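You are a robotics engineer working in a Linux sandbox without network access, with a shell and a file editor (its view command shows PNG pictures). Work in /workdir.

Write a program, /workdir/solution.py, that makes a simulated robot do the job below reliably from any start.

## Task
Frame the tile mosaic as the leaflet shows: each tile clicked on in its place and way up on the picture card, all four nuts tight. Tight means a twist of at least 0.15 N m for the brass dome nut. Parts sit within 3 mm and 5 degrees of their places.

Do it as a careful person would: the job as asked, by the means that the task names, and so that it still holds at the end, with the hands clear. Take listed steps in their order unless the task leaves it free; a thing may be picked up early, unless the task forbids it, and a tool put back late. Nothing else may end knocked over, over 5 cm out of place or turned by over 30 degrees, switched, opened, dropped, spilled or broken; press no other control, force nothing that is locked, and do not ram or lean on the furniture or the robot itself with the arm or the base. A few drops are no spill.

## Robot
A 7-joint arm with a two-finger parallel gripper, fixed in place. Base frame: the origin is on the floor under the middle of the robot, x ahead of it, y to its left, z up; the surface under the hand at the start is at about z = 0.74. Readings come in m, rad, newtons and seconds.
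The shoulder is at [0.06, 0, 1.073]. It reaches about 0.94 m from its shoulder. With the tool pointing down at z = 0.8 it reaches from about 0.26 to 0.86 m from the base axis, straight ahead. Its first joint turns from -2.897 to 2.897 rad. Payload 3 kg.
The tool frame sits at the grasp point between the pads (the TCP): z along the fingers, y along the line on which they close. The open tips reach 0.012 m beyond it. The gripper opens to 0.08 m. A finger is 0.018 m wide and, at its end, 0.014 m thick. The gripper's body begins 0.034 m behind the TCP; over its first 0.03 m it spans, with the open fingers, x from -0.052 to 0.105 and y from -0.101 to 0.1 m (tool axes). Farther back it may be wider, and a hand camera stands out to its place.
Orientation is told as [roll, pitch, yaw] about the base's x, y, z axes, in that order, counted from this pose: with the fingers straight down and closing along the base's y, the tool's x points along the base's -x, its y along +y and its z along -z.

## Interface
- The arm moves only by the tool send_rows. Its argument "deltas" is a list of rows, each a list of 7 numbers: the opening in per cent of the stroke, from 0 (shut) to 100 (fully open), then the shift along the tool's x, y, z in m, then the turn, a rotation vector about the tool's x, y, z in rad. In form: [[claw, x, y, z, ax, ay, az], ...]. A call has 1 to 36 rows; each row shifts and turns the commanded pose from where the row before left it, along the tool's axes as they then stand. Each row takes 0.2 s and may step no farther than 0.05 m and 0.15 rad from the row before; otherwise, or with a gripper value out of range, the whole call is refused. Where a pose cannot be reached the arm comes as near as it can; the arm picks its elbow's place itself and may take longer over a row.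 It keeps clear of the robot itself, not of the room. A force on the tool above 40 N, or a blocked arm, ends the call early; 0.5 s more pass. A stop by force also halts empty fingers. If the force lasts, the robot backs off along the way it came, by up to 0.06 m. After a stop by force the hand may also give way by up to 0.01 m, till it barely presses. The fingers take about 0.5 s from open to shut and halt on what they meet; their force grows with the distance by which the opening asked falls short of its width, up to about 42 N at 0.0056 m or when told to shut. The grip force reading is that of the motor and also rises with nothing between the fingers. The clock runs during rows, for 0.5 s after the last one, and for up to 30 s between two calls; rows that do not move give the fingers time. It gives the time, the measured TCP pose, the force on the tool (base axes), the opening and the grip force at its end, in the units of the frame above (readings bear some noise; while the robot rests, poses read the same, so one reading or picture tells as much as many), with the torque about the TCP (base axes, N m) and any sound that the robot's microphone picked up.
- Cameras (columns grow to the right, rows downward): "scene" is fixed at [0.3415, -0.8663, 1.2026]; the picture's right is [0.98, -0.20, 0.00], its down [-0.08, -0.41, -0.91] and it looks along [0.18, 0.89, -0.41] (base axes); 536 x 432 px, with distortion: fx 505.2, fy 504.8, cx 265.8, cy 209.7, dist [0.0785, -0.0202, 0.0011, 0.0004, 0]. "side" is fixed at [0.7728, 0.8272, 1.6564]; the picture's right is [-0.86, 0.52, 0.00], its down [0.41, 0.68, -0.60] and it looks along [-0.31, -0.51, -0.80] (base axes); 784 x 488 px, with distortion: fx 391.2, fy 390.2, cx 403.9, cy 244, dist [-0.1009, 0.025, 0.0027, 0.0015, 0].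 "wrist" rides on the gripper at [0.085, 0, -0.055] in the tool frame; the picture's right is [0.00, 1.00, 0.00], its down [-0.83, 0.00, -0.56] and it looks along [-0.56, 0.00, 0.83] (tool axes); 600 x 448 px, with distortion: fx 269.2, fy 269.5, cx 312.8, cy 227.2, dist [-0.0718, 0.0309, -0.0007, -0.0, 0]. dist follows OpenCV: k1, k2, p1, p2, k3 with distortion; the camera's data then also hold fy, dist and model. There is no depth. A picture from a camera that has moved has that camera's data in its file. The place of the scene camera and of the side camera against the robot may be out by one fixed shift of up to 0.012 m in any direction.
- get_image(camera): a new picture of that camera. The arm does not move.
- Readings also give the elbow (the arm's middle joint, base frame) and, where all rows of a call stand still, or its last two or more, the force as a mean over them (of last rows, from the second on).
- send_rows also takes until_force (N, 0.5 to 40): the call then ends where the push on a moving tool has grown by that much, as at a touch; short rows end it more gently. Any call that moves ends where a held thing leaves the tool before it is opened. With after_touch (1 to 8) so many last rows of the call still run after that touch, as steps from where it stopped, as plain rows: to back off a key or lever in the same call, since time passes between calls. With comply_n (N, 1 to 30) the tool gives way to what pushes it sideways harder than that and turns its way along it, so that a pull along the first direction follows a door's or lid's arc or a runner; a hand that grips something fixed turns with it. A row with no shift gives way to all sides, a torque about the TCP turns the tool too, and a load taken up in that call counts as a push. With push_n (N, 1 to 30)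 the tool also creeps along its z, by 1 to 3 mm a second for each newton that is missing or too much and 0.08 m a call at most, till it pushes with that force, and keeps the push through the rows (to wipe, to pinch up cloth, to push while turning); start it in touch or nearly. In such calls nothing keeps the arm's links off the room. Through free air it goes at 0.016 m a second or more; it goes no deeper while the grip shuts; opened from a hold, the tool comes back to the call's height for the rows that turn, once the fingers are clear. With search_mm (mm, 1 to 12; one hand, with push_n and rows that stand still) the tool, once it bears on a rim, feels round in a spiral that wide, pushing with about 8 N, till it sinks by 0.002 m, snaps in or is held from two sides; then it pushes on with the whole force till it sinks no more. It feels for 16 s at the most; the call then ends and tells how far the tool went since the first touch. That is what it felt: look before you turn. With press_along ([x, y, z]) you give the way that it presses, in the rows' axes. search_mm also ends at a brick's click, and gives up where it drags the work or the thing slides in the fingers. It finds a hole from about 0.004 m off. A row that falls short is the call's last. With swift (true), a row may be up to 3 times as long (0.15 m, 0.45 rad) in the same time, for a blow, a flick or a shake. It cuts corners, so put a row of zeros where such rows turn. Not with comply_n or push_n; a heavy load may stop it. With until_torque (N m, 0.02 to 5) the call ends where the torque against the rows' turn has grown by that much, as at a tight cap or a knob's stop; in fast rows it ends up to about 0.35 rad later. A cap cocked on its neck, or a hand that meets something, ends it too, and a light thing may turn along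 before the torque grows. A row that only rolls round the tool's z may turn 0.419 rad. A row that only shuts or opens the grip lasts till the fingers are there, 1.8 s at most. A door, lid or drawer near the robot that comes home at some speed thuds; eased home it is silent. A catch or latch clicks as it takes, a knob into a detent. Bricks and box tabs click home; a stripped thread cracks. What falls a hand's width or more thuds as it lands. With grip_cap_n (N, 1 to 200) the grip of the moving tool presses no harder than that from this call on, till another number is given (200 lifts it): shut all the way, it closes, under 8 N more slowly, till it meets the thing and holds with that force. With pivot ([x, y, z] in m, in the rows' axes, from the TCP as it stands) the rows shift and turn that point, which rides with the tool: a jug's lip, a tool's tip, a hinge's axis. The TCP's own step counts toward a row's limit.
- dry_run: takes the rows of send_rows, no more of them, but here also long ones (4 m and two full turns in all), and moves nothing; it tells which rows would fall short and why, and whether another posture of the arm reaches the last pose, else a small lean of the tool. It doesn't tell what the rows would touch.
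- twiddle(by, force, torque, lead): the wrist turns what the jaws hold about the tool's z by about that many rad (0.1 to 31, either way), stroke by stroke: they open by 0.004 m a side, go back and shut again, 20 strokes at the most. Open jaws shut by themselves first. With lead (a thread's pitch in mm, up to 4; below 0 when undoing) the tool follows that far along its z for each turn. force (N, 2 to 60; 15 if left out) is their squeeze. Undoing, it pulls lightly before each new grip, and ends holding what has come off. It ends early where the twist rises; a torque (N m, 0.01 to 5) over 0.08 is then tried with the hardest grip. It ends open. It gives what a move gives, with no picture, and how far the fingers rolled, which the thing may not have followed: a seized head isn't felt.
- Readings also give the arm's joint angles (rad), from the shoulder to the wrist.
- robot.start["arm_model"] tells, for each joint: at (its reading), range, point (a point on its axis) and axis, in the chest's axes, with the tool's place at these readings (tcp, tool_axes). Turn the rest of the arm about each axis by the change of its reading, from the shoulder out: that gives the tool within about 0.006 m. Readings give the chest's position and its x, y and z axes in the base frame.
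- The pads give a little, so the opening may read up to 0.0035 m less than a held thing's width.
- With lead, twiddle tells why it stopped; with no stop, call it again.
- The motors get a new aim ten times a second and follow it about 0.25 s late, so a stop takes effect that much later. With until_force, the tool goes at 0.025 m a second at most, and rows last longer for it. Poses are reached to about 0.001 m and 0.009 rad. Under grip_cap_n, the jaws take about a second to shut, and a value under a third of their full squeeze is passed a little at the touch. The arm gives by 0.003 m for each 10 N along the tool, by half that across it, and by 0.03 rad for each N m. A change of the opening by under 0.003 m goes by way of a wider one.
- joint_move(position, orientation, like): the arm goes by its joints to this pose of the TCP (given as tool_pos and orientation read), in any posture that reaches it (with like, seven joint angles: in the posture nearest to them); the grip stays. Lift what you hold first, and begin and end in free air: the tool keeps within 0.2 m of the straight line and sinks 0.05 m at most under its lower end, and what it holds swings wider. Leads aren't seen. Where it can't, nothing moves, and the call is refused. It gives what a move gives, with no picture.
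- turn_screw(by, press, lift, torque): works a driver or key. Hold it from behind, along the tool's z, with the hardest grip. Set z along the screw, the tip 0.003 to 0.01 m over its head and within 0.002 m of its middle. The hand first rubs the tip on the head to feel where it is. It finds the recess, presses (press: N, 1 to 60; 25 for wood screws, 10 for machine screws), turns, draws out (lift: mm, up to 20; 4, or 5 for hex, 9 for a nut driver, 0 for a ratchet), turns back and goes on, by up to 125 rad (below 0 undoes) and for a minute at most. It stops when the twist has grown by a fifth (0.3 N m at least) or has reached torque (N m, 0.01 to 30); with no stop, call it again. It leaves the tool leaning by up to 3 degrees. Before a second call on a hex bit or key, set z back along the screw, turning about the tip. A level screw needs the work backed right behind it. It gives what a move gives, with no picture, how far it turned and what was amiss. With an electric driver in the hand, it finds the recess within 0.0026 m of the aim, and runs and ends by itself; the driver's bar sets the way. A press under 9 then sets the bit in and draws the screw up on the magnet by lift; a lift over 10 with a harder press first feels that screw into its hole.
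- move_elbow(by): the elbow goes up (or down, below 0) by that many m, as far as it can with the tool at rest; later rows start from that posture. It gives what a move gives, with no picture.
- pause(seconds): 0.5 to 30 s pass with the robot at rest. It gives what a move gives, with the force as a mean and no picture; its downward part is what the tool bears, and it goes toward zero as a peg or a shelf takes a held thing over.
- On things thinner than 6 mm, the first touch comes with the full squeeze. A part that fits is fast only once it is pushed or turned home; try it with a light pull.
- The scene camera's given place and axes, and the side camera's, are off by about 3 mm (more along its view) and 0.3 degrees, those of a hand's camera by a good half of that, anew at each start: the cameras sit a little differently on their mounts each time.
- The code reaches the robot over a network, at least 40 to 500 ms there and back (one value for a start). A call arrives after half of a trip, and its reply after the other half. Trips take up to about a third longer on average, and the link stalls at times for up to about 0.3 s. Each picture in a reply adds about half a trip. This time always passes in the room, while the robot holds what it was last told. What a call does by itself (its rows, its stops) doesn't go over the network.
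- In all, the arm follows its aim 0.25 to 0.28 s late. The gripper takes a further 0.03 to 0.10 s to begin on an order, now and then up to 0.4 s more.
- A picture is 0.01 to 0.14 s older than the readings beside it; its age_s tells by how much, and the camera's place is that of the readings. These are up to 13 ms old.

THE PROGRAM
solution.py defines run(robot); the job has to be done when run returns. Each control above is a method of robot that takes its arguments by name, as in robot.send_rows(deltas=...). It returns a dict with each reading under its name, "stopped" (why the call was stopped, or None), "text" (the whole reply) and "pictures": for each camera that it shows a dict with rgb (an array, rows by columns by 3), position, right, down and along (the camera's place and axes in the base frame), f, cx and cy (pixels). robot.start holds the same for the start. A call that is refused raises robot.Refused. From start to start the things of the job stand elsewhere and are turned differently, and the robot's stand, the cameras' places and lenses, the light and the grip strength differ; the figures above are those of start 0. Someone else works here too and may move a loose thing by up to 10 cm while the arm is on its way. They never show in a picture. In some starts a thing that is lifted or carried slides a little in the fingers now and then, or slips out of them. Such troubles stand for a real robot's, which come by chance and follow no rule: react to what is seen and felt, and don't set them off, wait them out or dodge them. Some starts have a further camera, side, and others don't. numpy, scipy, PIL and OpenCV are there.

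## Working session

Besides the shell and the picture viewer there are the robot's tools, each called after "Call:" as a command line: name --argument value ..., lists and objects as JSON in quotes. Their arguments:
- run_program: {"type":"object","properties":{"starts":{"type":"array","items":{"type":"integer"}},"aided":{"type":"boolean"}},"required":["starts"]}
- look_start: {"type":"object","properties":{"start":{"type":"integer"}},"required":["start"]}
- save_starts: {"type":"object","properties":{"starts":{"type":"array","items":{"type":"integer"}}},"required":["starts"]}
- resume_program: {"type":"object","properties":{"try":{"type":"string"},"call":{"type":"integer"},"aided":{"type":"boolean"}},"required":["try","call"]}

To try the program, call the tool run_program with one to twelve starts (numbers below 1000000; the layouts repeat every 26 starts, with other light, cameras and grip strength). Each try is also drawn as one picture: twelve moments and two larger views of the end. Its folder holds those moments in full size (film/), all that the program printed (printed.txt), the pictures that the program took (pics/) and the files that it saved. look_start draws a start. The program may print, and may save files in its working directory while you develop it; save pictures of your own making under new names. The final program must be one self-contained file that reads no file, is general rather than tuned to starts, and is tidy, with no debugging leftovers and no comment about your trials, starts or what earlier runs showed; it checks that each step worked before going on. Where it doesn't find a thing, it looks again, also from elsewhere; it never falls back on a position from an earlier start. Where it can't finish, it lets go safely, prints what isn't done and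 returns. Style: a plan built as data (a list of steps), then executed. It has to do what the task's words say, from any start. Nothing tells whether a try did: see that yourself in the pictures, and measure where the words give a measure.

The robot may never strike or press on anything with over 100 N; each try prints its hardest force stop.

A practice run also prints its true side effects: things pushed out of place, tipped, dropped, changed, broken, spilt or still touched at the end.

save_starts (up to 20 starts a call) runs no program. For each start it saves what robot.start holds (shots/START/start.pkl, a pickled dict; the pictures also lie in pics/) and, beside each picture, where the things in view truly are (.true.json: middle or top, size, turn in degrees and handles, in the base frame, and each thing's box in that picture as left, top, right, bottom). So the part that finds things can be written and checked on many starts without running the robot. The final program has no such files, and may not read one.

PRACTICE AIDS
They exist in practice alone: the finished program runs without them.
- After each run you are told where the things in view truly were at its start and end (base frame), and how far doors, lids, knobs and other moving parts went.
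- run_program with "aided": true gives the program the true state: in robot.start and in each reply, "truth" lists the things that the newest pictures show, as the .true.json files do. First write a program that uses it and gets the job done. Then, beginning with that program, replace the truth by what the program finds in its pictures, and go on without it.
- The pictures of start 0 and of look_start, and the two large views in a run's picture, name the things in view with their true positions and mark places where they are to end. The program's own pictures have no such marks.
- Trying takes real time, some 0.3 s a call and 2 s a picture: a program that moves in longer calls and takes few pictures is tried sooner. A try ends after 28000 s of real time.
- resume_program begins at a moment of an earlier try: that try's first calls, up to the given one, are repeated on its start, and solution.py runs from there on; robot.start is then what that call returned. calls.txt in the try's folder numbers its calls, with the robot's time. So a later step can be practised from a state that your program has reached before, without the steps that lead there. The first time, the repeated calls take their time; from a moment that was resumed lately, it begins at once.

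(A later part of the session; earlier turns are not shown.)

```bash
cd /workdir && cat src/f_grasp.py
```

```text
# ---------------------------------------------------------------- choosing grips

HOVER = 0.075       # height above a grip from which the part is looked at
CARRY = 0.062       # height of a carried part's underside above the table
RELEASE = 0.01      # by how much the jaws open to let go


@dataclass
class Grasp:
    """A way to set the fingers on a part, with the seat on the board that it suits or the stroke that drags the part."""
    part: Part
    tool: np.ndarray
    opening: float
    cost: float
    seat: np.ndarray = None
    stroke: np.ndarray = None


def finger_points(opening):
    """Points on each finger, with its side of the gripper's body, in the tool's frame."""
    inner = opening / 2
    finger = np.vstack([lattice(span(FINGER_WIDTH / 2, 0.0045), inner + np.linspace(0, FINGER_THICKNESS, 3), [TIP, 0.002]),
                        lattice(span(0.011, 0.011), [inner + 0.026], [-0.024]),
                        lattice([-0.035, 0.035], np.linspace(0, 0.102, 7), [-0.034]),
                        lattice([-0.052, 0.06, 0.08, 0.105], [0, 0.015, 0.03], [-0.034])])
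    return np.array([finger, finger * (1, -1, 1)])


def finger_room(solid, tool, opening):
    """How far each finger, with its side of the gripper's body, stays from the solid."""
    near = [(frame, half) for frame, half in solid if apart(frame, tool) < 0.13 + half.max()]
    return distance_to(near, apply(tool, finger_points(opening))).min(1)


def shortfall(room, wanted):
    return 100 * np.maximum(wanted - room, 0).sum()


def by_tips(tips, yaw, lean, bank=0.0):
    return flat_pose(*tips, yaw) @ pose(turn=(bank, 0, 0)) @ hand_pose((0, 0, 0), 0, lean) @ pose((0, 0, -TIP))


def stances(part):
    """Frames at the part's middle, z about up and y along a line on which the jaws can hold it, with its size in each."""
    kind = part.kind
    for turn, over in itertools.product(sides(kind), np.arange(4) * np.pi / 2):
        relabel = pose(turn=(over, 0, 0) if kind in RAILS else (0, over, 0))
        frame = part.pose @ flat_pose(0, 0, kind.size[2] / 2, turn) @ relabel
        if frame[2, 2] > 0.65 and abs(frame[2, 1]) < (0.2 if kind is NUT else 0.75):
            yield frame, np.abs(kind.size @ relabel[:3, :3])


def grips_on(part, table, leans, twists):
    """Poses of the tool on the part, each with the width across the jaws and how awkward it is.

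    A twist is a skew and a bank against the part's sides, which the jaws take out as they shut.
    """
    kind = part.kind
    offsets = {TILE: span(0.014, 0.007), NUT: [0], SHORT_RAIL: span(0.04, 0.02), LONG_RAIL: span(0.08, 0.02)}[kind]
    for (frame, size), offset, depth, lean, (skew, cant) in itertools.product(stances(part), offsets, kind.grip_depths, leans, twists):
        slope = np.arcsin(frame[2, 1])
        bank = np.clip(slope, -0.35, 0.35) + cant
        width = (size[1] / np.cos(skew) + (FINGER_WIDTH + 2 * abs(offset)) * np.tan(abs(skew))
                 + size[2] * abs(np.sin(bank - slope)))
        tips = apply(frame @ flat_pose(0, 0, 0, skew), (offset, 0, size[2] / 2 - depth))
        tool = by_tips(tips, np.arctan2(-frame[0, 1], frame[1, 1]) + skew, lean, bank)
        tool = raised(tool, max(0, table + 0.002 - apply(tool, finger_points(width + 0.018))[..., 2].min()))
        pads = apply(inverse(frame) @ tool, [(0, -size[1] / 2, TIP), (0, size[1] / 2, TIP)])
        if pads[:, 2].max() < size[2] / 2 - 0.0035 and abs(offset) < size[0] / 2:
            yield tool, width, (2 * abs(lean) + 3 * abs(skew) + 3 * abs(cant) + abs(bank) + 2 * abs(offset) / kind.size[0]
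                                + 100 * (kind.grip_depths[0] - depth) * (0.6 if kind in RAILS else 2))


def usable(bench, tool):
    """Whether the hand can come down to this pose from above, clear of the stands."""
    return in_reach(tool) and in_reach(raised(tool, HOVER)) and bench.stand_clearance(apply(tool, HAND)) > 0.003


def takings(bench, solid, part, leans=(0,), twists=((0, 0),)):
    """The ways to take the part for which there is reach and room beside the solid."""
    for tool, width, cost in grips_on(part, bench.frame[2, 3], leans, twists):
        if usable(bench, tool) and not any(apart(tool, miss) < 0.03 and abs(tool[:3, 1] @ miss[:3, 1]) > 0.95
                                           for miss in bench.misses):
            cost += shortfall(bench.stand_clearance(apply(tool, HAND)), 0.015) + shortfall(reach_left(tool), 0.014)
            for slack, price in ((0.018, 0), (0.008, 0.25)):
                room = finger_room(solid, tool, width + slack).min() if width + slack <= STROKE else 0
                if room > 0.001:
                    yield Grasp(part, tool, width + slack, cost + price + shortfall(room, 0.006))
                if room > 0.006:
                    break


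def gripped(part, tool):
    """The part, in the tool's frame, once the jaws have squared it and drawn it to their middle."""
    lying = inverse(tool) @ part.pose
    across = lying[1, :3]
    across = unit(across * ((1, 1, 0) if part.kind is NUT else np.abs(across) == np.abs(across).max()))
    held = Part(part.kind, pose(turn=np.cross(lying[:3, :3] @ across, (0, 1, 0))) @ lying, cell=part.cell)
    return held.moved(pose((0, -held.middle()[1], 0)))


def release_height(solid, tool, opening, play):
    """By how much, within the play, the tool has to rise for the jaws to have room to open; None if that is not enough."""
    lifts = np.linspace(0, play, int(play / 0.001) + 2)
    wanted = min(0.0015, finger_room(solid, raised(tool, play), opening).min())
    return next(lift for lift in lifts if finger_room(solid, raised(tool, lift), opening).min() >= wanted) if wanted else None


def grasp_to_fit(bench, part, place, hand):
    """The best upright grip that serves to put the part in its place, or None."""
    solid = [(bench.board @ frame, half) for frame, half in bench.board_solid()]
    options = []
    for grasp, seat in itertools.product(takings(bench, bench.solid(part), part), place.seats()):
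        tool = bench.board @ seat @ inverse(part.pose) @ grasp.tool
        if in_reach(tool) and in_reach(raised(tool, CARRY)):
            room = 1.0 if part.kind is NUT else finger_room(solid, tool, part.kind.size[1] + LEAST_OPENING / 2)
            hemmed_in = np.min(room) < 0.006 and release_height(solid, tool, part.kind.size[1] + RELEASE, place.lead) is None
            cost = (grasp.cost + hemmed_in + shortfall(room, 0.006) + shortfall(bench.stand_clearance(apply(tool, HAND)), 0.012)
                    + 0.03 * abs(roll_of(grasp.tool) - roll_of(hand))
                    + part.kind.size[0] * abs(roll_of(tool) - roll_of(grasp.tool)))
            options.append(Grasp(part, grasp.tool, grasp.opening, cost, seat))
    return min(options, key=lambda grasp: grasp.cost, default=None)


RELEASES = np.array([hand_pose((0, 0, 0), 0, lean, bank) for lean, bank in lattice(np.arange(-7, 25) / 20, span(1.0, 0.05))])


def best_release(held):
    """How to lean and bank the hand so that a rail comes to lie level, any other part right way up or on the way to that.

    Returns the tool's pose over the origin of a table that the part or the hand just touches, and how poor that is.
    """
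    up = RELEASES[:, 2, :3]
    hand = np.vstack([HAND, *finger_points(held.kind.size[1] + 0.02)])
    heights = np.maximum(-(up @ held.corners().T).min(1), 0.002 - (up @ hand.T).min(1))
    tilts = np.arccos(np.clip(up @ held.pose[:3, 2], -1, 1))
    costs = 0.2 * tilts + 8 * (heights + up @ held.middle())
    if held.kind in RAILS:
        costs += 3 * (np.abs(up @ held.pose[:3, 0]) + np.abs(up[:, 1]))
    else:
        costs += np.maximum(tilts - 0.45, 0) + up[:, 1] ** 2
    best = costs.argmin()
    return raised(RELEASES[best], heights[best]), costs[best]


def grasp_to_fetch(bench, part):
    """The least awkward grip on a part that has to be moved or turned over before it can be fitted, or None."""
    twists = {TILE: lattice(span(0.4, 0.2), [0]), NUT: [(0, 0)]}.get(part.kind, lattice([0], span(0.3, 0.15)))
    options = takings(bench, bench.solid(part), part, (-0.35, -0.15, 0, 0.15, 0.3, 0.45, 0.58, 0.7), twists)
    return min(options, key=lambda grasp: grasp.cost + 10 * best_release(gripped(part, grasp.tool))[1], default=None)


def presses_on(part):
    """Poses of the tool, each with an opening, that set both finger tips on top of the part."""
    for (frame, size), lean, share in itertools.product(stances(part), (0, 0.25, -0.25, 0.5), (0, 0.15, -0.15)):
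        if (size[0] >= size[1] or part.kind is NUT) and (share == 0 or part.kind in RAILS):
            top, lowest_edge = apply(frame, (share * size[0], 0, size[2] / 2)), (np.sign(lean) * FINGER_WIDTH / 2, 0, 0)
            for skew in span(1.2, 0.4) if part.kind is NUT else [0]:
                yield by_tips(top, yaw_of(frame) + np.pi / 2 + skew, lean) @ pose(lowest_edge), np.clip(size[0] - 0.04, 0, 0.06)


def can_slide(bench, solid, part, stroke):
    """Whether the part can slide along the stroke, on the table and clear of the solid and the stands."""
    rim = Part(part.kind, flat_pose(*part.middle(), yaw_of(part.pose)) if part.kind in RAILS
               else part.pose @ pose((0, 0, part.kind.size[2] / 2))).footprint(-0.004)
    swept = np.vstack([rim + share * stroke for share in np.linspace(0, 1, int(np.linalg.norm(stroke) / 0.006))[1:]])
    moved = part.moved(pose(stroke))
    return distance_to(solid, swept).min() > 0.002 and bench.stand_clearance(moved.corners()) > 0.01 and bench.bears(moved)


def can_follow(bench, solid, tool, opening, stroke):
    """Whether the hand has reach and room all along the stroke."""
    tools = [pose(share * stroke) @ tool for share in np.linspace(0, 1, int(np.linalg.norm(stroke) / 0.018) + 2)]
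    return all(usable(bench, tool) and finger_room(solid, tool, opening).min() > 0.002 for tool in tools)


def way_to_roll(bench, rail):
    """How the finger tips can roll a rail on the table a quarter turn toward the right way up, or None.

    They press on its upper edge and draw that forward, for they hold on it better than it does on the table.
    """
    solid = bench.solid(rail)
    for (frame, size), offset in itertools.product(stances(rail), (0, 0.02, -0.02, 0.04, -0.04)):
        ahead = unit(frame[:3, 1] * (1, 1, 0))
        on_table = frame[2, 2] > 0.985 and frame[2, 3] < bench.frame[2, 3] + size[2] / 2 + 0.004
        edge = flat_pose(*apply(frame, (offset, size[1] / 2, size[2] / 2)), yaw_of(frame))
        tool = edge @ hand_pose((0, 0, 0), 0, 0, -0.3) @ pose((0, 0.006, -TIP))
        if (on_table and tilt_of(rail.pose) > 1 and ahead @ rail.pose[:3, 2] < 0.5 and can_slide(bench, solid, rail, 0.025 * ahead)
                and all(can_follow(bench, solid, raised(tool, -drop), 0, 0.021 * ahead) for drop in (0, 0.015))):
            return Grasp(rail, tool, 0.0, 0.0, stroke=0.021 * ahead)
    return None


def way_to_drag(bench, part):
    """How the finger tips can drag a part that cannot be gripped, or one that hems it in, until it can; or None."""
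    movers = [other for other in bench.loose if other is part or distance_to(other.solid(), part.corners()).min() < 0.03
              or distance_to(part.solid(), other.corners()).min() < 0.03]

    def grip_cost(mover, stroke):
        moved = mover.moved(pose(stroke))
        grips = (takings(bench, bench.solid(part), moved) if mover is part
                 else takings(bench, bench.solid(part, mover) + moved.solid(), part))
        return min((grasp.cost for grasp in grips), default=2.0)

    for length in (0.025, 0.05, 0.09):
        options = []
        for mover, angle in itertools.product(movers, np.arange(16) * np.pi / 8):
            solid = bench.solid(mover)
            stroke = apply(flat_pose(0, 0, 0, yaw_of(bench.frame) + angle), (length, 0, 0))
            if can_slide(bench, solid, mover, stroke) and (cost := grip_cost(mover, stroke)) < 1.0:
                press = next((press for press in presses_on(mover) if can_follow(bench, solid, *press, stroke)), None)
                if press:
                    options.append(Grasp(mover, *press, cost + grip_cost(mover, 0.7 * stroke), stroke=stroke))
        if options:
            return min(options, key=lambda grasp: grasp.cost)
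    return None


def spot_to_lay(bench, held, hand):
    """The tool's pose that sets the held part down on a free place nearby, within easy reach; or None."""
    release, solid = best_release(held)[0], bench.solid()
    now, lying = held.moved(hand), held.moved(release)
    to_spot = inverse(flat_pose(*lying.middle()[:2], 0, yaw_of(lying.pose) if held.kind in RAILS else 0)) @ release
    spots = apply(bench.frame, lattice(span(0.58, 0.02), span(0.26, 0.02), [0]))
    ranges = np.linalg.norm(spots[:, :2] - SHOULDER[:2], axis=1)
    spots = spots[(ranges > 0.33) & (ranges < 0.72) & bench.table[bench.cells(spots)]]
    spots = spots[np.argsort(np.linalg.norm(spots - now.middle(), axis=1))]
    awry = tilt_of(lying.pose) > 0.2
    for margin, spot in itertools.product((0.045, 0.022) if awry else (0.022,), spots):
        if held.kind in RAILS:
            yaws = [yaw_of(now.pose), *(yaw_of(bench.frame) + np.arange(4) * np.pi / 2)]
            yaws.sort(key=lambda yaw: abs(wrap(yaw - yaw_of(now.pose))))
        else:
            yaws = bearing(spot) + np.array([roll_of(hand), 0, 1.2, -1.2])
        for yaw in yaws:
            laid = flat_pose(*spot, yaw)
            tool = laid @ to_spot
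            if (usable(bench, tool) and bench.has_room(Part(held.kind, laid), margin)
                    and finger_room(solid, tool, held.kind.size[1] + 0.03).min() > margin - 0.017
                    and not (awry and held.kind in RAILS and not way_to_roll(bench, held.moved(tool)))):
                return tool
    return None


def best_way(bench, start, goal, held):
    """Poses to pass through that keep the hand and its load clear of the stands, and a nut off the gaps of the mosaic."""
    load = np.vstack([HAND, held.footprint()]) if held else HAND
    nut = held is not None and held.kind is NUT
    ways = [[goal]]
    if nut:
        (first, _, _), (last, y, z) = apply(inverse(bench.frame), [start[:3, 3], goal[:3, 3]])
        corners = apply(bench.frame, [(np.sign(x) * (BOLT_X + 0.06), y, z) for x, y in ((first, -0.14), (last, -0.14), (last, y))])
        vias = [hand_pose(corner, bearing(corner) + roll_of(goal)) for corner in corners]
        ways += [vias[1:2] + [goal], vias[:2] + [goal], vias[2:] + [goal], vias[1:] + [goal], vias + [goal]]
    for back, up in ((0.06, 0), (0.12, 0), (0.12, 0.1), (0.2, 0.2)):
        shift = pose(bench.frame[:3, :3] @ (0, -back, up))
        ways += [[shift @ start, goal], [shift @ goal, goal], [shift @ start, shift @ goal, goal]]

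    def merit(way):
        if not all(in_reach(via) for via in way[:-1]):
            return -1.0
        poses = [step for a, b in zip([start, *way], way) for step in route(a, b, 0.02)]
        over_mosaic = (np.abs(apply(inverse(bench.frame), [step[:3, 3] for step in poses])[:, :2]) < (0.175, 0.076)).all(1)
        return (min(0.015, bench.stand_clearance(np.vstack([apply(step, load) for step in poses])))
                - 0.004 * (nut and over_mosaic.any()))

    return max(ways, key=merit)


def widest_stroke(bench, point):
    """The rolls of the upright hand at this point between which it can turn within reach and clear of the stands."""
    rolls = np.arange(ROLL_RANGE[0] + 0.3, ROLL_RANGE[1] - 0.3, 0.05)
    tools = [hand_pose(point, bearing(point) + roll) for roll in rolls]
    clearance = np.array([bench.stand_clearance(apply(tool, HAND)) if in_reach(tool) else -1 for tool in tools])
    free = clearance >= min(0.008, np.sort(clearance)[-16])
    runs = np.split(np.flatnonzero(free), np.flatnonzero(np.diff(np.flatnonzero(free)) > 1) + 1)
    return rolls[max(runs, key=len)[[0, -1]]]


def easiest_press(bench, point, hand):
    """The upright pose at this point, within reach and clear of the stands, that the hand has to roll least for."""
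    tools = [hand_pose(point, yaw) for yaw in yaw_of(bench.frame) + np.arange(8) * np.pi / 4]
    return min(tools, key=lambda tool: 0.1 * abs(roll_of(tool) - roll_of(hand)) + shortfall(reach_left(tool), 0.02)
               + shortfall(bench.stand_clearance(apply(tool, HAND)), 0.025))
```

```bash
cd /workdir && cat src/d_arm.py
```

```text
# ---------------------------------------------------------------- the arm

class Trouble(Exception):
    """Something went wrong that a fresh attempt may mend."""


def hand_pose(position, yaw, lean=0.0, bank=0.0):
    """A pose of the tool. At yaw 0 the camera is on the side of -x; a lean swings the fingers toward its side."""
    return pose(position, Rotation.from_euler("xyz", (bank, lean, yaw)).as_matrix() @ TOOL_DOWN)


def hand_angles(tool):
    """Yaw, lean and bank of a pose of the tool."""
    return Rotation.from_matrix(tool[:3, :3] @ TOOL_DOWN).as_euler("xyz")[::-1].copy()


def bearing(point):
    return np.arctan2(point[1] - SHOULDER[1], point[0] - SHOULDER[0])


def unwound(roll):
    middle = np.mean(ROLL_RANGE)
    return middle + wrap(roll - middle)


def roll_of(tool):
    return unwound(hand_angles(tool)[0] - bearing(tool[:3, 3]))


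def stretch(tool):
    """The distance from the shoulder to the wrist."""
    x, y, z = apply(inverse(tool), SHOULDER) + (0, 0, WRIST_BACK)
    return np.hypot(z, np.hypot(x, y) - WRIST_ASIDE)


def reach_left(tool):
    """How much of the arm's length the pose leaves to spare; below 0 also where the wrist cannot turn that far."""
    x, y, _ = apply(inverse(tool), SHOULDER)
    outward = tool[:2, 2] @ unit(tool[:2, 3] - SHOULDER[:2])
    if outward > 0.68 or not ROLL_RANGE[0] + 0.15 < unwound(np.arctan2(y, x)) < ROLL_RANGE[1] - 0.15:
        return -1.0
    return min(ARM_LENGTH - stretch(tool), stretch(tool) - ARM_FOLDED)


def in_reach(tool, spare=0.007):
    return reach_left(tool) > spare


def route(start, goal, step=0.04):
    """Poses along the straight line to the goal, bent to stay within reach; the wrist rolls the way its range allows."""
    first, last = (np.r_[end[:3, 3], roll_of(end), hand_angles(end)[1:]] for end in (start, goal))
    count = max(np.linalg.norm(last[:3] - first[:3]) / step, np.linalg.norm(last[3:] - first[3:]) / 0.12)
    states = np.linspace(first, last, int(count) + 2)
    out = states[:, :2] - SHOULDER[:2]
    ranges = np.linalg.norm(out, axis=1, keepdims=True)
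    states[:, :2] = SHOULDER[:2] + unit(out) * np.maximum(ranges, min(0.38, ranges[0, 0], ranges[-1, 0]))
    poses = [hand_pose(state[:3], state[3] + bearing(state), *state[4:]) for state in states[1:]]
    longest = max(ARM_LENGTH - 0.015, stretch(start), stretch(goal))
    return [pose((*(-1.1 * max(stretch(tool) - longest, 0) * way), 0)) @ tool for tool, way in zip(poses, unit(out[1:]))]


class Arm:
    """Motions of the hand. Each is planned from the pose last read, which takes up what the joints' friction left."""

    def __init__(self, robot):
        self.robot = robot
        self.reading = robot.start
        self.claw = 100.0
        self.load = None    # the opening at which the jaws hold a part
        self.clicks = 0     # tiles heard to click on, less those heard to spring off

    @property
    def tool(self):
        return hand_pose(self.reading["tool_pos"], *self.reading["orientation"][::-1])

    @property
    def width(self):
        return self.reading["width"]

    def listen(self, reply):
        heard = str(reply.get("heard"))
        self.clicks += heard.count("snap") - heard.count("pop")
        return reply

    def call(self, control, **arguments):
        """Run one of the robot's controls; returns why it stopped early, if it did."""
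        try:
            self.reading = self.listen(getattr(self.robot, control)(**arguments))
        except self.robot.Refused as refusal:
            raise Trouble(f"the robot refused a move ({refusal})") from None
        if self.load and abs(self.width - self.load) > 0.004:
            self.load = None
            raise Trouble("the part has slipped from the jaws")
        return self.reading["stopped"]

    def still(self, count):
        return [[self.claw, 0, 0, 0, 0, 0, 0]] * count

    def follow(self, poses, rest=0, **options):
        """Pass through the poses, then rest for some rows; returns why it stopped early, if it did."""
        rows = []
        for here, there in zip([self.tool, *poses], poses):
            change = inverse(here) @ there
            count = int(max(np.linalg.norm(change[:3, 3]) / 0.048, np.linalg.norm(turn_of(change)) / 0.145)) + 1
            shift, turn = change[:3, 3] / count, turn_of(change) / count
            rows += [[self.claw, *(shift @ pose(turn=k * turn)[:3, :3]).tolist(), *turn.tolist()] for k in range(count)]
        rows += self.still(rest)
        for first in range(0, len(rows), 36):
            stopped = self.call("send_rows", deltas=rows[first:first + 36], **options)
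            if stopped:
                return stopped
        return None

    def move(self, *goals, rest=2, step=0.04):
        """Go through free air to one goal after the other."""
        poses = []
        for start, goal in zip([self.tool, *goals], goals):
            poses += poses[-1:] + route(start, goal, step)
        stopped = self.follow(poses, rest)
        miss = inverse(self.tool) @ goals[-1]
        if stopped or np.linalg.norm(miss[:3, 3]) > 0.012 or np.linalg.norm(turn_of(miss)) > 0.06:
            raise Trouble(f"the arm fell short ({stopped or 'out of reach'})")

    def unwind(self):
        """Near its own axis the shoulder may swing round; if it has, go high up and take the plain posture again."""
        if abs(self.reading["joint angles"][2]) < 1.6:
            return
        angle, roll = bearing(self.tool[:3, 3]), np.clip(roll_of(self.tool), -1.0, 2.5)
        high = hand_pose(SHOULDER + (0.48 * np.cos(angle), 0.48 * np.sin(angle), 0.06), angle + roll)
        self.follow(route(self.tool, raised(self.tool, 0.05)) + route(raised(self.tool, 0.05), high))
        self.call("joint_move", position=high[:3, 3].tolist(), orientation=hand_angles(high)[::-1].tolist(),
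                  like=[float(angle), 0.0, 0.0, 1.8, 0.0, 1.3, float(-roll)])

    def settle(self, goal, within=0.0005):
        """Go to a pose nearby and correct the hand's place until it is there."""
        for _ in range(4):
            if (apart(self.tool, goal) < within and abs(self.tool[2, 3] - goal[2, 3]) < 0.0015
                    and abs(wrap(yaw_of(self.tool) - yaw_of(goal))) < 10 * within):
                return
            self.move(goal, step=0.02)

    def sink(self, depth, step, force):
        """Go straight down until the push grows by the force; tells whether it met something."""
        return bool(self.follow(route(self.tool, raised(self.tool, -depth), step), until_force=force))

    def rise(self, height, step=0.01):
        self.move(raised(self.tool, height), rest=0, step=step)

    def roll(self, angle, step, **options):
        """Turn about the tool's axis, following the thread; returns why it stopped early, if it did."""
        count = int(abs(angle) / step) + 1
        row = [self.claw, 0, 0, float(THREAD_PITCH * angle / (2 * np.pi * count)), 0, 0, float(angle / count)]
        return self.call("send_rows", deltas=[row] * count, **options)

    def set_jaws(self, opening, **options):
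        self.claw = float(np.clip(100 * opening / STROKE, 0, 100))
        if self.call("send_rows", deltas=self.still(1), **options):
            self.call("send_rows", deltas=self.still(1))

    def grip(self, force):
        self.set_jaws(0, grip_cap_n=force)

    def picture(self):
        return self.listen(self.robot.get_image(camera="wrist"))["pictures"]["wrist"]
```

```bash
cd /workdir && cat src/g_job.py | head -260
```

```text
# ---------------------------------------------------------------- the job

SIGHT = unit(np.array([0, -0.15, 1]))       # the camera's ray midway between the picture's top and the fingers
IN_HAND = {TILE: (0.001, 0.0005, 0.001, 0.002, 0.02, 0.003), NUT: (0.001, 0.0005, 0.001, 0, 0, 0),
           SHORT_RAIL: (0.001, 0.0005, 0.001, 0.002, 0.02, 0.01), LONG_RAIL: (0.001, 0.0005, 0.001, 0.002, 0.02, 0.01)}


class Job:
    """The steps of the plan. Each checks its own result and raises Trouble where that is not as it should be."""

    def __init__(self, robot):
        self.arm, self.eye = Arm(robot), Eye()
        self.bench = None
        self.held = None        # the part in the hand, with its pose in the tool's frame
        self.stray = None       # a part that got away or may lie badly, with the pose at which it was last known
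        self.done = set()       # the steps whose result holds

    # ------------------------------------------------------------ getting about and looking

    def travel(self, goal):
        """Go to a pose above the parts."""
        self.arm.unwind()
        self.arm.move(*(best_way(self.bench, self.arm.tool, goal, self.held) if self.bench else [goal]), rest=3)

    def look(self, tool=None):
        if tool is not None:
            self.travel(tool)
        return self.eye.view(self.arm.picture(), self.arm.reading)

    def viewpoint(self, target, distance, yaw, steepest=0.5):
        """The pose from which the camera looks at the target as steeply as reach and room allow, or None."""
        for lean in np.arange(steepest, -0.7, -0.1):
            turned = hand_pose((0, 0, 0), yaw, lean)
            tool = pose(target - apply(turned @ CAMERA, distance * SIGHT)) @ turned
            if (in_reach(tool, 0.02) and apply(tool, HAND)[:, 2].min() > TABLE_GUESS + 0.12
                    and (not self.bench or self.bench.stand_clearance(apply(tool, HAND)) > 0.03)):
                return tool
        return None

    def looks(self, *aims):
        """A view from each of the viewpoints that can be had, taken only as it is asked for."""
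        for aim in aims:
            tool = self.viewpoint(*aim)
            if tool is not None:
                yield self.look(tool)

    def spot_aim(self, x, y, distance, roll=0.0, steepest=0.5, z=0.0):
        """What viewpoint takes, for a point given in the bench's frame."""
        target = apply(self.bench.frame, (x, y, z))
        return target, distance, bearing(target) + roll, steepest

    # ------------------------------------------------------------ getting to know the table

    def find_board(self):
        first = 0.7 * bearing(self.arm.tool[:3, 3])
        aims = [((SHOULDER[0] + r * np.cos(angle), r * np.sin(angle), TABLE_GUESS), 0.49, angle, 0.35)
                for r in (0.53, 0.68) for angle in (first, 0.7, 0.0, -0.7, -1.4, 1.4)]
        for view in self.looks(*aims):
            board = spot_board(view)
            if board is not None:
                bench = Bench(board)
                if bench.measure_board([view], (0.006, 0.006, 0.006, 0, 0, 0.03), (0.006, 0.004, 0.003, 0.0015, 0.001)) > 0.55:
                    self.bench = Bench(bench.board)
                    return
        raise Trouble("the board is nowhere to be seen")

    def calibrate(self):
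        """Find the camera's true mount and the board's pose together, from views all round the board."""
        bench = self.bench
        views = list(self.looks(self.spot_aim(0, -0.02, 0.24, np.pi, 0.35), self.spot_aim(0, -0.02, 0.26, np.pi / 2, 0.1),
                                self.spot_aim(0, -0.02, 0.24, 0, 0.1), self.spot_aim(0, 0, 0.3, 0, -0.4),
                                self.spot_aim(0, -0.02, 0.28, -1.3, -0.3)))

        def fit(board):
            change, support = fit_edges(views, bench.board_edges(),
                                        lambda x, view: inverse(view.tool @ CAMERA @ nudge(x[6:])) @ board @ nudge(x),
                                        [0.004] * 3 + [0.0003, 0.0003, 0.01] + [0.002] * 3 + [0.004] * 3,
                                        (0.005, 0.003, 0.002, 0.0015, 0.001, 0.001))
            return support, board @ nudge(change), CAMERA @ nudge(change[6:])

        support, board, mount = max((fit(guess) for guess in [bench.board, *map(spot_board, views)] if guess is not None),
                                    key=lambda result: result[0])
        print("calib", len(views), support)
        if len(views) < 4 or support < 0.6:
            raise Trouble("the views of the board do not agree")
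        self.eye.mount = mount
        self.bench = Bench(board)
        self.bench.map_table(views)

    def read_picture_card(self):
        ahead = yaw_of(self.bench.frame) + np.pi / 2
        aims = [(apply(self.bench.frame, (x, 0.2, 0.09)), distance, ahead, lean)
                for distance, lean in ((0.3, -0.45), (0.36, -0.25)) for x in (0.19, 0.3, 0.05, -0.2)]
        for view in self.looks(*aims):
            cells = read_card(view)
            if cells:
                self.bench.matcher = TileMatcher(cells)
                return
        raise Trouble("the picture card cannot be read")

    def survey(self):
        """Find all loose parts anew; while some are lacking, look from further places."""
        bench = self.bench
        side = 1 if apply(inverse(bench.frame), self.arm.tool[:3, 3])[0] > 0 else -1
        views = list(self.looks(*(self.spot_aim(side * x, y, 0.45) for x, y in ((0.44, 0), (0, -0.12), (-0.44, 0)))))
        bench.loose = []
        bench.map_table(views)
        bench.take_stock(views)
        further = self.looks(*(self.spot_aim(side * x, y, 0.36, roll, 0.3) for roll in (1.3, -1.3)
                               for x, y in ((-0.42, -0.08), (0, -0.1), (0.42, -0.08))))
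        while any(bench.lacking(kind) for kind in KINDS) and (view := next(further, None)):
            bench.take_stock([view])

    def search(self, part, spot, distance):
        """The part as it shows from all round a spot in the bench's frame, or None."""
        bench = self.bench
        aims = [self.spot_aim(*spot, distance, roll, 0.2, 0.02) for roll in (-1.5, 0, 1.5, 3, 0.7, -0.7)]
        views = list(itertools.islice(self.looks(*aims), 4))
        if len(views) < 2:
            return None
        bench.measure_board(views)
        return locate_stray(bench, views, Part(part.kind, bench.frame @ pose((*spot, 0)), cell=part.cell))

    def find_again(self, part):
        """Strike a part off the loose ones and look for it, where it was last known and further afield, till it shows plainly."""
        bench = self.bench
        bench.loose = [other for other in bench.loose if other is not part]
        here, close = bench.spot_of(part), 0.32 if part.kind is LONG_RAIL else 0.24
        afield = sorted(lattice(np.linspace(-0.53, 0.53, 6), [-0.15, 0.05]), key=lambda spot: np.linalg.norm(spot - here))
        sightings = []
        for spot, distance in [(here, close), (here, close + 0.07), *((spot, 0.32) for spot in afield)]:
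            found = self.search(part, spot, distance)
            if found and (distance > close or np.linalg.norm(bench.spot_of(found) - spot) > 0.06):
                found = self.search(part, bench.spot_of(found), close) or found
            if found:
                sightings.append(found)
                if found.quality > 0.73:
                    break
        if not sightings:
            bench.doubted.clear()
            raise Trouble(f"the {part.kind.name} is lost")
        return max(sightings, key=lambda found: found.quality)

    def seek_stray(self, place):
        """Look for the stray. It is astray no more if it is in the place or lies flat on the table."""
        bench = self.bench
        found = self.find_again(self.stray)
        seat, flat = bench.seat_under(found, place), bench.lying_flat(found)
        print("stray", round(found.quality, 2), apply(inverse(bench.frame), found.middle()) * 1e3, round(tilt_of(found.pose), 2), seat is not None, bool(flat))
        if seat is not None:
            bench.fitted[place] = Part(found.kind, seat, cell=found.cell)
        else:
            bench.loose.append(flat or found)
        self.stray = None if flat or seat is not None else found

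    def doubt(self, part, reason):
        """The part is not as was thought, so all loose parts will be sought anew.

        A stray, a nut, which may lie any way up, and a part that was doubted there before are sought alone, with more care.
        """
        bench = self.bench
        if self.stray or part.kind is NUT or bench.doubts(part):
            self.stray = self.stray or part
        bench.doubted.append(part.middle())
        bench.loose = [other for other in bench.loose if self.stray and other is not part]
        return Trouble(reason)

    def lose(self, place, reason):
        """The part in the place is not as it should be: it is a stray, and the steps for the place are to be done again."""
        self.stray = self.bench.fitted.pop(place).moved(self.bench.board)
        self.done = {step for step in self.done if step.place is not place}
        self.arm.clicks = min(self.arm.clicks, sum(other.kind is TILE for other in self.bench.fitted))
        return Trouble(reason)

    # ------------------------------------------------------------ taking and laying down

    def hover(self, grasp):
        """Look closely at the part, for it may have been moved, and open the jaws just above it. Returns the tool's goal."""
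        arm, bench, part = self.arm, self.bench, grasp.part
        others = [other for other in bench.parts() if other is not part and apart(other.pose, part.pose) < 0.3]
        views = []
        arm.claw = 100.0
        if part.kind in RAILS:
            across = min((yaw_of(part.pose) + side * np.pi / 2 for side in (1, -1)),
                         key=lambda yaw: abs(wrap(yaw - bearing(part.middle()))))
            views += self.looks((part.middle(), 0.07 + part.kind.size[0] / 2, across, 0.4))
        views.append(self.look(raised(grasp.tool, HOVER)))
        found = measure_with_care(views, part, others)
        quality = measure(views[-1:], found, LOOSE if self.stray else LYING, others, (0.002, 0.001)).quality
        print("close", round(quality, 2), (found.middle() - part.middle()) * 1e3)
        if quality < (0.72 if part.kind is NUT else 0.5) or (part.kind is TILE and tilt_of(part.pose) < 0.5
                                                             and bench.matcher.contradicts(views[-1], found)):
            raise self.doubt(part, f"the {part.kind.name} does not lie as it did")
        tool = found.pose @ inverse(part.pose) @ grasp.tool
        part.pose = found.pose
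        arm.claw = 100 * grasp.opening / STROKE
        arm.settle(raised(tool, 0.024), within=0.001)
        return tool

    def drag(self, grasp):
        """Press the finger tips on the part and draw it along."""
        arm, part = self.arm, grasp.part
        self.hover(grasp)
        if not arm.sink(0.032, 0.002, 3):
            raise self.doubt(part, f"the fingers do not meet the {part.kind.name}")
        start = arm.tool
        arm.follow([pose(share * grasp.stroke) @ start for share in np.linspace(0, 1, 23)[1:]], push_n=6)
        part.pose = pose((*(arm.tool - start)[:2, 3], 0)) @ part.pose
        arm.rise(HOVER, 0.02)
        if part is not self.stray:
            found = self.find_again(part)
            self.bench.loose.append(self.bench.lying_flat(found) or found)

    def take(self, grasp):
        """Grip the part and lift it."""
        arm, bench, part = self.arm, self.bench, grasp.part
        tool = self.hover(grasp)
        bench.misses.append(tool)
        if arm.sink(arm.tool[2, 3] - tool[2, 3], 0.003, 6) and arm.tool[2, 3] > tool[2, 3] + 0.002:
            raise self.doubt(part, f"a finger met something beside the {part.kind.name}")
        arm.grip(GENTLE_GRIP)
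        if abs(arm.width - part.kind.size[1] + 0.001) > 0.0035:
            raise self.doubt(part, f"the jaws shut to {arm.width:.3f} m, not on the {part.kind.name}")
        if part.kind in RAILS:
            arm.grip(FULL_GRIP)
        bench.loose.remove(part)
        bench.misses.clear()
        bench.doubted.clear()
        self.held, self.stray, arm.load = gripped(part, arm.tool), None, arm.width
        arm.move(raised(arm.tool, 0.01), raised(arm.tool, CARRY), rest=0, step=0.015)

    def measure_held(self, view):
        """Measure how the part sits in the jaws, for it may have slid; tells whether the view bears that out."""
        kind = self.held.kind
        jaws = pose(self.held.pose[:3, 3])
        solid = Part(kind, np.eye(4)).solid() if kind in RAILS else ()

        def fit(start, reaches):
            def placed(change):
                return jaws @ start @ nudge(change) @ inverse(jaws) @ self.held.pose
            change, support = fit_edges([view], kind.edges, lambda x, view: inverse(self.eye.mount) @ placed(x),
                                        IN_HAND[kind], reaches, solid)
            return Part(kind, placed(change), support, self.held.cell)

        best = fit(np.eye(4), (0.001, 0.0007, 0.0005))
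        first = best.quality
        if best.quality < 0.8:
            slid = max((fit(pose((x, 0, z), (0, tip, 0)), (0.003, 0.002, 0.001, 0.0005))
                        for x, z, tip in lattice([0, -0.004, 0.004], [0, 0.004], [0] if kind is NUT else [0, -0.12, 0.12])),
                       key=lambda part: part.quality)
            best = slid if slid.quality > best.quality + 0.25 else best
        change = inverse(jaws) @ best.pose @ inverse(self.held.pose) @ jaws
        print("held", kind.name, change[:3, 3] * 1e3, turn_of(change) * 1e3, round(first, 2), round(best.quality, 2))
        if best.quality > 0.45:
            self.held = best
        return best.quality > 0.45

    def let_go(self, wider=RELEASE, play=0.0):
        """Open the jaws and draw them up.
```

```bash
cd /workdir && sed -n 261,500p src/g_job.py; cat src/h_plan.py
```

```text
        Beside a tile a finger has no room to open. The part is then raised, by no more than the play that it has on its
        stud or bolts, and let slide down.
        """
        arm = self.arm
        lift = release_height(self.bench.solid(), arm.tool, arm.width + wider, play)
        print("release", lift, round(play, 4))
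        if lift:
            arm.rise(min(lift + 0.003, play), 0.004)
        self.held = arm.load = None
        arm.set_jaws(arm.width + (LEAST_OPENING if lift is None else wider))
        arm.move(raised(arm.tool, 0.016), raised(arm.tool, HOVER), rest=3, step=0.01)

    def set_down(self, depth=0.15):
        """Lower what is held until it touches, by the depth at most, and let go of it."""
        if self.held:
            self.arm.sink(depth, 0.0012, 3)
            self.stray = self.held.moved(self.arm.tool)
            self.let_go(0.03)

    def lay_aside(self):
        """Set the held part down on a free place, turned as far toward the right way up as the hand can."""
        arm, bench = self.arm, self.bench
        table = bench.frame[2, 3]
        tool = spot_to_lay(bench, self.held, arm.tool)
        if tool is None:
            raise Trouble(f"there is no room to lay the {self.held.kind.name} down")
        known = self.measure_held(self.look(raised(tool, CARRY)))
        laid = self.held.moved(tool)
        gap = 0.006 + max(0, table - laid.corners()[:, 2].min())
        if arm.sink(CARRY - gap, 0.004, 3) and known and arm.tool[2, 3] > tool[2, 3] + gap + 0.002:
            bench.table[bench.cells(laid.footprint(0.01))] = False
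            raise Trouble(f"something lies where the {laid.kind.name} was to be laid")
        self.set_down(arm.tool[2, 3] - tool[2, 3] + (0.008 if laid.corners()[:, 2].min() < table + 0.004 else 0))

    # ------------------------------------------------------------ fitting

    def choose_grasp(self, place):
        """The next move toward filling the place: to fit a part if that can be done, else to roll, fetch or drag one."""
        bench = self.bench
        if not self.stray and not any(place.takes(part) for part in bench.loose):
            self.survey()
        parts = [self.stray] if self.stray else [part for part in bench.loose if place.takes(part)]
        if not parts:
            self.stray = Part(place.kind, bench.board @ place.seat, cell=place.cell)
            raise Trouble(f"no {place.kind.name} for it lies on the table")
        options = ([grasp for part in parts if not self.stray and (grasp := grasp_to_fit(bench, part, place, self.arm.tool))]
                   or [grasp for part in parts if part.kind in RAILS and (grasp := way_to_roll(bench, part))]
                   or [grasp for part in parts if (grasp := grasp_to_fetch(bench, part))]
                   or [grasp for part in parts if (grasp := way_to_drag(bench, part))])
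        if not options:
            bench.misses.clear()
            raise self.doubt(parts[0], f"the {place.kind.name} cannot be gripped where it lies")
        grasp = min(options, key=lambda grasp: grasp.cost + apart(grasp.part.pose, bench.board @ place.seat))
        print("grasp", place.name, grasp.seat is not None, grasp.stroke, round(grasp.cost, 2), grasp.tool[:3, 3], hand_angles(grasp.tool), grasp.opening)
        return grasp

    def line_up(self, seat):
        """Look at the held part and the board; returns the pose of the tool that puts the part in its seat."""
        bench, name = self.bench, self.held.kind.name
        view = self.look()
        if not self.measure_held(view):
            raise Trouble(f"the {name} does not show in the jaws as it should")
        support = bench.measure_board([view], held=self.held.moved(view.tool))
        print("board", round(support, 2), (inverse(bench.frame) @ bench.board)[:3, 3] * 1e3, yaw_of(inverse(bench.frame) @ bench.board) * 1e3)
        goal = bench.board @ seat @ inverse(self.held.pose)
        if np.abs(hand_angles(goal)[1:]).max() > 0.12:
            raise Trouble(f"the {name} has turned in the jaws")
        return goal

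    def set_on(self, seat, lead):
        """Carry the held part over the seat and lower it; where it sticks, look and feel. Returns its play for let_go.

        A tile beside which the fingers have no room to open is not yet pushed home.
        """
        arm, kind = self.arm, self.held.kind
        self.travel(raised(self.bench.board @ seat @ inverse(self.held.pose), CARRY - seat[2, 3]))
        goal, clicks = self.line_up(seat), arm.clicks
        short = lead / 2 if kind is TILE and release_height(self.bench.solid(), goal, arm.width + RELEASE, lead) else 0
        for count, action in enumerate(("align", "lower", "look", "feel", "feel", "look", "align", "feel", "feel")):
            if action == "look":
                if arm.tool[2, 3] < goal[2, 3] + lead - 0.004:
                    continue    # it is on its bolts already
                goal = self.line_up(seat)
            if action == "align" or (action == "look" and apart(arm.tool, goal) > 0.0025):
                if arm.tool[2, 3] < goal[2, 3] + lead + 0.002:
                    arm.rise(goal[2, 3] + lead + 0.003 - arm.tool[2, 3])
                arm.settle(raised(goal, lead + 0.003))
            if action == "feel" and arm.tool[2, 3] < goal[2, 3] + lead + 0.001:
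                arm.follow([], rest=3, push_n=6, search_mm=4)
            elif action != "look":
                arm.sink(arm.tool[2, 3] - goal[2, 3] + (-short or 0.003), 0.0012, 6)
            left = arm.tool[2, 3] - goal[2, 3]
            print("left", action, (arm.tool[:3, 3] - goal[:3, 3]) * 1e3)
            if kind is TILE and arm.clicks > clicks:
                return 0.0
            if kind is NUT:
                down = left < (0.0008 if count < 3 else 0.0018) and apart(arm.tool, goal) < 0.004
            else:
                down = left < (short + 0.001 if short else 0.0018)
            if down:
                return lead - left - 0.0004
        raise Trouble(f"the {kind.name} does not go down into its place")

    def sits_right(self, place, views):
        """Whether one of the views shows the part that is noted for the place, sitting there the right way up."""
        bench = self.bench
        others = [part.moved(bench.board) for other, part in bench.fitted.items() if other is not place]
        part = bench.fitted[place].moved(bench.board)
        for view in views:
            found = measure([view], part, (0.001, 0.001, 0.001, 0.01, 0.01, 0.01), others, (0.002, 0.0015, 0.001))
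            miss = inverse(part.pose) @ found.pose
            print("confirm", place.name, round(found.quality, 2), miss[:3, 3] * 1e3, turn_of(miss) * 1e3)
            if (found.quality > (0.6 if part.kind is NUT else 0.5)
                    and np.linalg.norm(miss[:3, 3]) < 0.003 and np.linalg.norm(turn_of(miss)) < 0.06
                    and not (part.kind is TILE and bench.matcher.contradicts(view, found))):
                return True
        return False

    def views_of(self, point):
        """Views of a point on the board, the first from where the hand is; each measures the board anew."""
        x, y, z = point
        for view in itertools.chain([self.look()], self.looks(*(self.spot_aim(x, y, 0.2, roll, 0.2, z) for roll in (0, 1.5, 3)))):
            self.bench.measure_board([view])
            yield view

    def confirm(self, place):
        """Make sure that the part which is noted for the place shows in its seat."""
        if not self.sits_right(place, self.views_of(self.bench.fitted[place].pose[:3, 3])):
            raise self.lose(place, f"the {place.kind.name} does not sit right")

    def put_on(self, place):
        """Bring a part, by way of other spots if need be, and leave it in its place."""
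        for _ in range(8):
            if self.stray:
                self.seek_stray(place)
            if place in self.bench.fitted:
                self.press_tiles()
                self.confirm(place)
                return
            grasp = self.choose_grasp(place)
            if grasp.stroke is not None:
                self.drag(grasp)
                continue
            self.take(grasp)
            if grasp.seat is None:
                self.lay_aside()
            else:
                self.let_go(play=self.set_on(grasp.seat, place.lead))
                self.bench.fitted[place] = Part(place.kind, grasp.seat, cell=place.cell)
        raise Trouble(f"the {place.kind.name} does not come to lie so that it can be fitted")

    def press_tiles(self):
        """While a tile has not clicked or has sprung off, press on the tiles with the finger tips, the nearest first."""
        arm, bench = self.arm, self.bench
        tiles = sorted((bench.board @ place.seat for place in bench.fitted if place.kind is TILE),
                       key=lambda seat: apart(seat, arm.tool))
        for seat in tiles:
            if arm.clicks >= len(tiles):
                break
            print("press", arm.clicks, len(tiles))
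            touch = easiest_press(bench, apply(seat, (0, 0, TILE_HEIGHT + TIP)), arm.tool)
            arm.claw = 0.0
            self.travel(raised(touch, 0.035))
            arm.move(raised(touch, 0.005), step=0.015)
            arm.sink(0.012, 0.001, 9)
            arm.rise(0.035, 0.02)
        arm.clicks = len(tiles)

    def turn_nut(self, place, axis, grip, torque, most):
        """Screw the nut on stroke by stroke, by so many radians at most; tells whether the twist rose to the torque."""
        arm = self.arm
        low, high = widest_stroke(self.bench, axis)
        while most > 0:
            arm.roll(roll_of(arm.tool) - high, 0.4)
            arm.settle(hand_pose(axis, bearing(axis) + high), within=0.001)
            arm.grip(GENTLE_GRIP)
            if abs(arm.width - NUT.size[1]) > 0.003:
                raise self.lose(place, "the jaws do not find the nut on its bolt")
            if grip != GENTLE_GRIP:
                arm.grip(grip)
            stroke = min(high - low, most)
            stopped = arm.roll(stroke, 0.3 if grip == GENTLE_GRIP else 0.15, until_torque=torque)
            arm.set_jaws(NUT.size[1] + 0.008)
            most -= stroke
            if stopped and "torque" in stopped:
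                return True
        return False

    def tighten(self, place):
        """Run the nut down with a gentle grip, then draw it tight with the hardest."""
        arm, bench = self.arm, self.bench
        axis = apply(bench.board @ place.seat, (0, 0, TIP + 0.003))
        over = hand_pose(axis, bearing(axis) + np.clip(roll_of(arm.tool), *widest_stroke(bench, axis)))
        arm.claw = 100 * (NUT.size[1] + 0.008) / STROKE
        self.travel(raised(over, 0.045))
        arm.settle(raised(over, 0.024), within=0.001)
        if arm.sink(arm.tool[2, 3] - axis[2], 0.003, 6) and arm.tool[2, 3] > axis[2] + 0.003:
            raise self.lose(place, "a finger met the nut")
        self.turn_nut(place, axis, GENTLE_GRIP, 0.1, 48)
        tight = self.turn_nut(place, axis, FULL_GRIP, 0.2, 20)
        if tight:
            self.turn_nut(place, axis, FULL_GRIP, 0.3, 1.5)
        arm.move(raised(arm.tool, HOVER), rest=3, step=0.02)
        bench.fitted[place].pose = place.seat
        self.confirm(place)
        if not tight:
            raise Trouble("the nut does not come tight")

    def inspect(self):
        """Draw the hand back and look over all that is on the board."""
        bench = self.bench
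        self.press_tiles()
        views = list(self.looks(*(self.spot_aim(x, -0.02, 0.28, 0, 0.2) for x in (-0.1, 0.1))))
        bench.measure_board(views)
        for place in list(bench.fitted):
            if not self.sits_right(place, views):
                self.confirm(place)

    def recover(self):
        """Come back to a state from which any step can begin: the hand empty and above the parts."""
        arm = self.arm
        if self.held and not arm.load:
            self.stray, self.held = self.held.moved(arm.tool), None
        if not self.held and arm.claw == 0:
            arm.set_jaws(arm.width + 0.006)
        if self.bench and arm.tool[2, 3] < self.bench.frame[2, 3] + HOVER:
            arm.rise(self.bench.frame[2, 3] + HOVER + 0.012 - arm.tool[2, 3])
        if self.held:
            self.lay_aside()
        arm.claw = 100.0


# ---------------------------------------------------------------- the plan

ATTEMPTS = 9


@dataclass(eq=False)
class Step:
    """One step of the plan: what it does, the method of Job that does it, and the place that it is about, if any."""
    what: str
    action: callable
    place: Place = None


def build_plan():
    """The steps in the leaflet's order."""
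    rail_z, nut_z = BOARD_SIZE[2], BOARD_SIZE[2] + RAIL_HEIGHT
    # Every other tile of the bottom row goes first, so that the fingers have room beside as many as may be.
    tiles = [Place(f"tile {cell % 5 + 1} of the {'bottom' if cell > 4 else 'top'} row", TILE,
                   flat_pose(*STUDS[cell], SEAT_HEIGHT), STUD_TOP - SEAT_HEIGHT, cell)
             for cell in (0, 1, 2, 3, 4, 5, 7, 9, 6, 8)]
    # The rails go toward the outer side of their play on the bolts, so that their laps clear each other's shoulders.
    rail_x, rail_y = BOLT_X + 0.0005, BOLT_Y + 0.0005
    rails = [Place(f"the {name} rail", LONG_RAIL, flat_pose(0, y, rail_z), BOLT_TOP - rail_z)
             for name, y in (("top", rail_y), ("bottom", -rail_y))]
    rails += [Place(f"the {name} rail", SHORT_RAIL, flat_pose(x, 0, rail_z, np.pi / 2), BOLT_TOP - rail_z - RAIL_HEIGHT / 2)
              for name, x in (("left", -rail_x), ("right", rail_x))]
    nuts = [Place(f"the {'top' if y > 0 else 'bottom'} {'right' if x > 0 else 'left'} nut", NUT,
                  flat_pose(x, y, nut_z), BOLT_TOP - nut_z - THREAD_LENGTH) for x, y in BOLTS]
    return [Step("find the board", Job.find_board),
            Step("calibrate the camera", Job.calibrate),
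            Step("read the picture card", Job.read_picture_card),
            Step("find the parts", Job.survey),
            *[Step(f"click on {place.name}", Job.put_on, place) for place in tiles],
            Step("look the tiles over", Job.inspect),
            *[Step(f"lay {place.name}", Job.put_on, place) for place in rails],
            *[Step(f"{verb} {place.name}", action, place) for place in nuts
              for verb, action in (("put on", Job.put_on), ("tighten", Job.tighten))],
            Step("look the mosaic over", Job.inspect)]


def attempt(job, step):
    """Try one step from a clean state; tells whether it got done."""
    try:
        job.recover()
        step.action(job, *([step.place] if step.place else []))
    except Trouble as trouble:
        print(f"! {step.what}: {trouble}")
        return False
    job.done.add(step)
    return True


def execute(job, plan):
    """Always take the first step whose result does not hold, until none is left or one has failed too often."""
    failures = dict.fromkeys(plan, 0)
    while (left := [step for step in plan if step not in job.done]) and failures[left[0]] < ATTEMPTS:
        failures[left[0]] += not attempt(job, left[0])
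    for clear_up in (job.recover, job.recover, job.set_down):
        with contextlib.suppress(Trouble):
            clear_up()
    print("! Not done: " + "; ".join(step.what for step in left) if left else "! The mosaic is framed.")


def run(robot):
    execute(Job(robot), build_plan())
```

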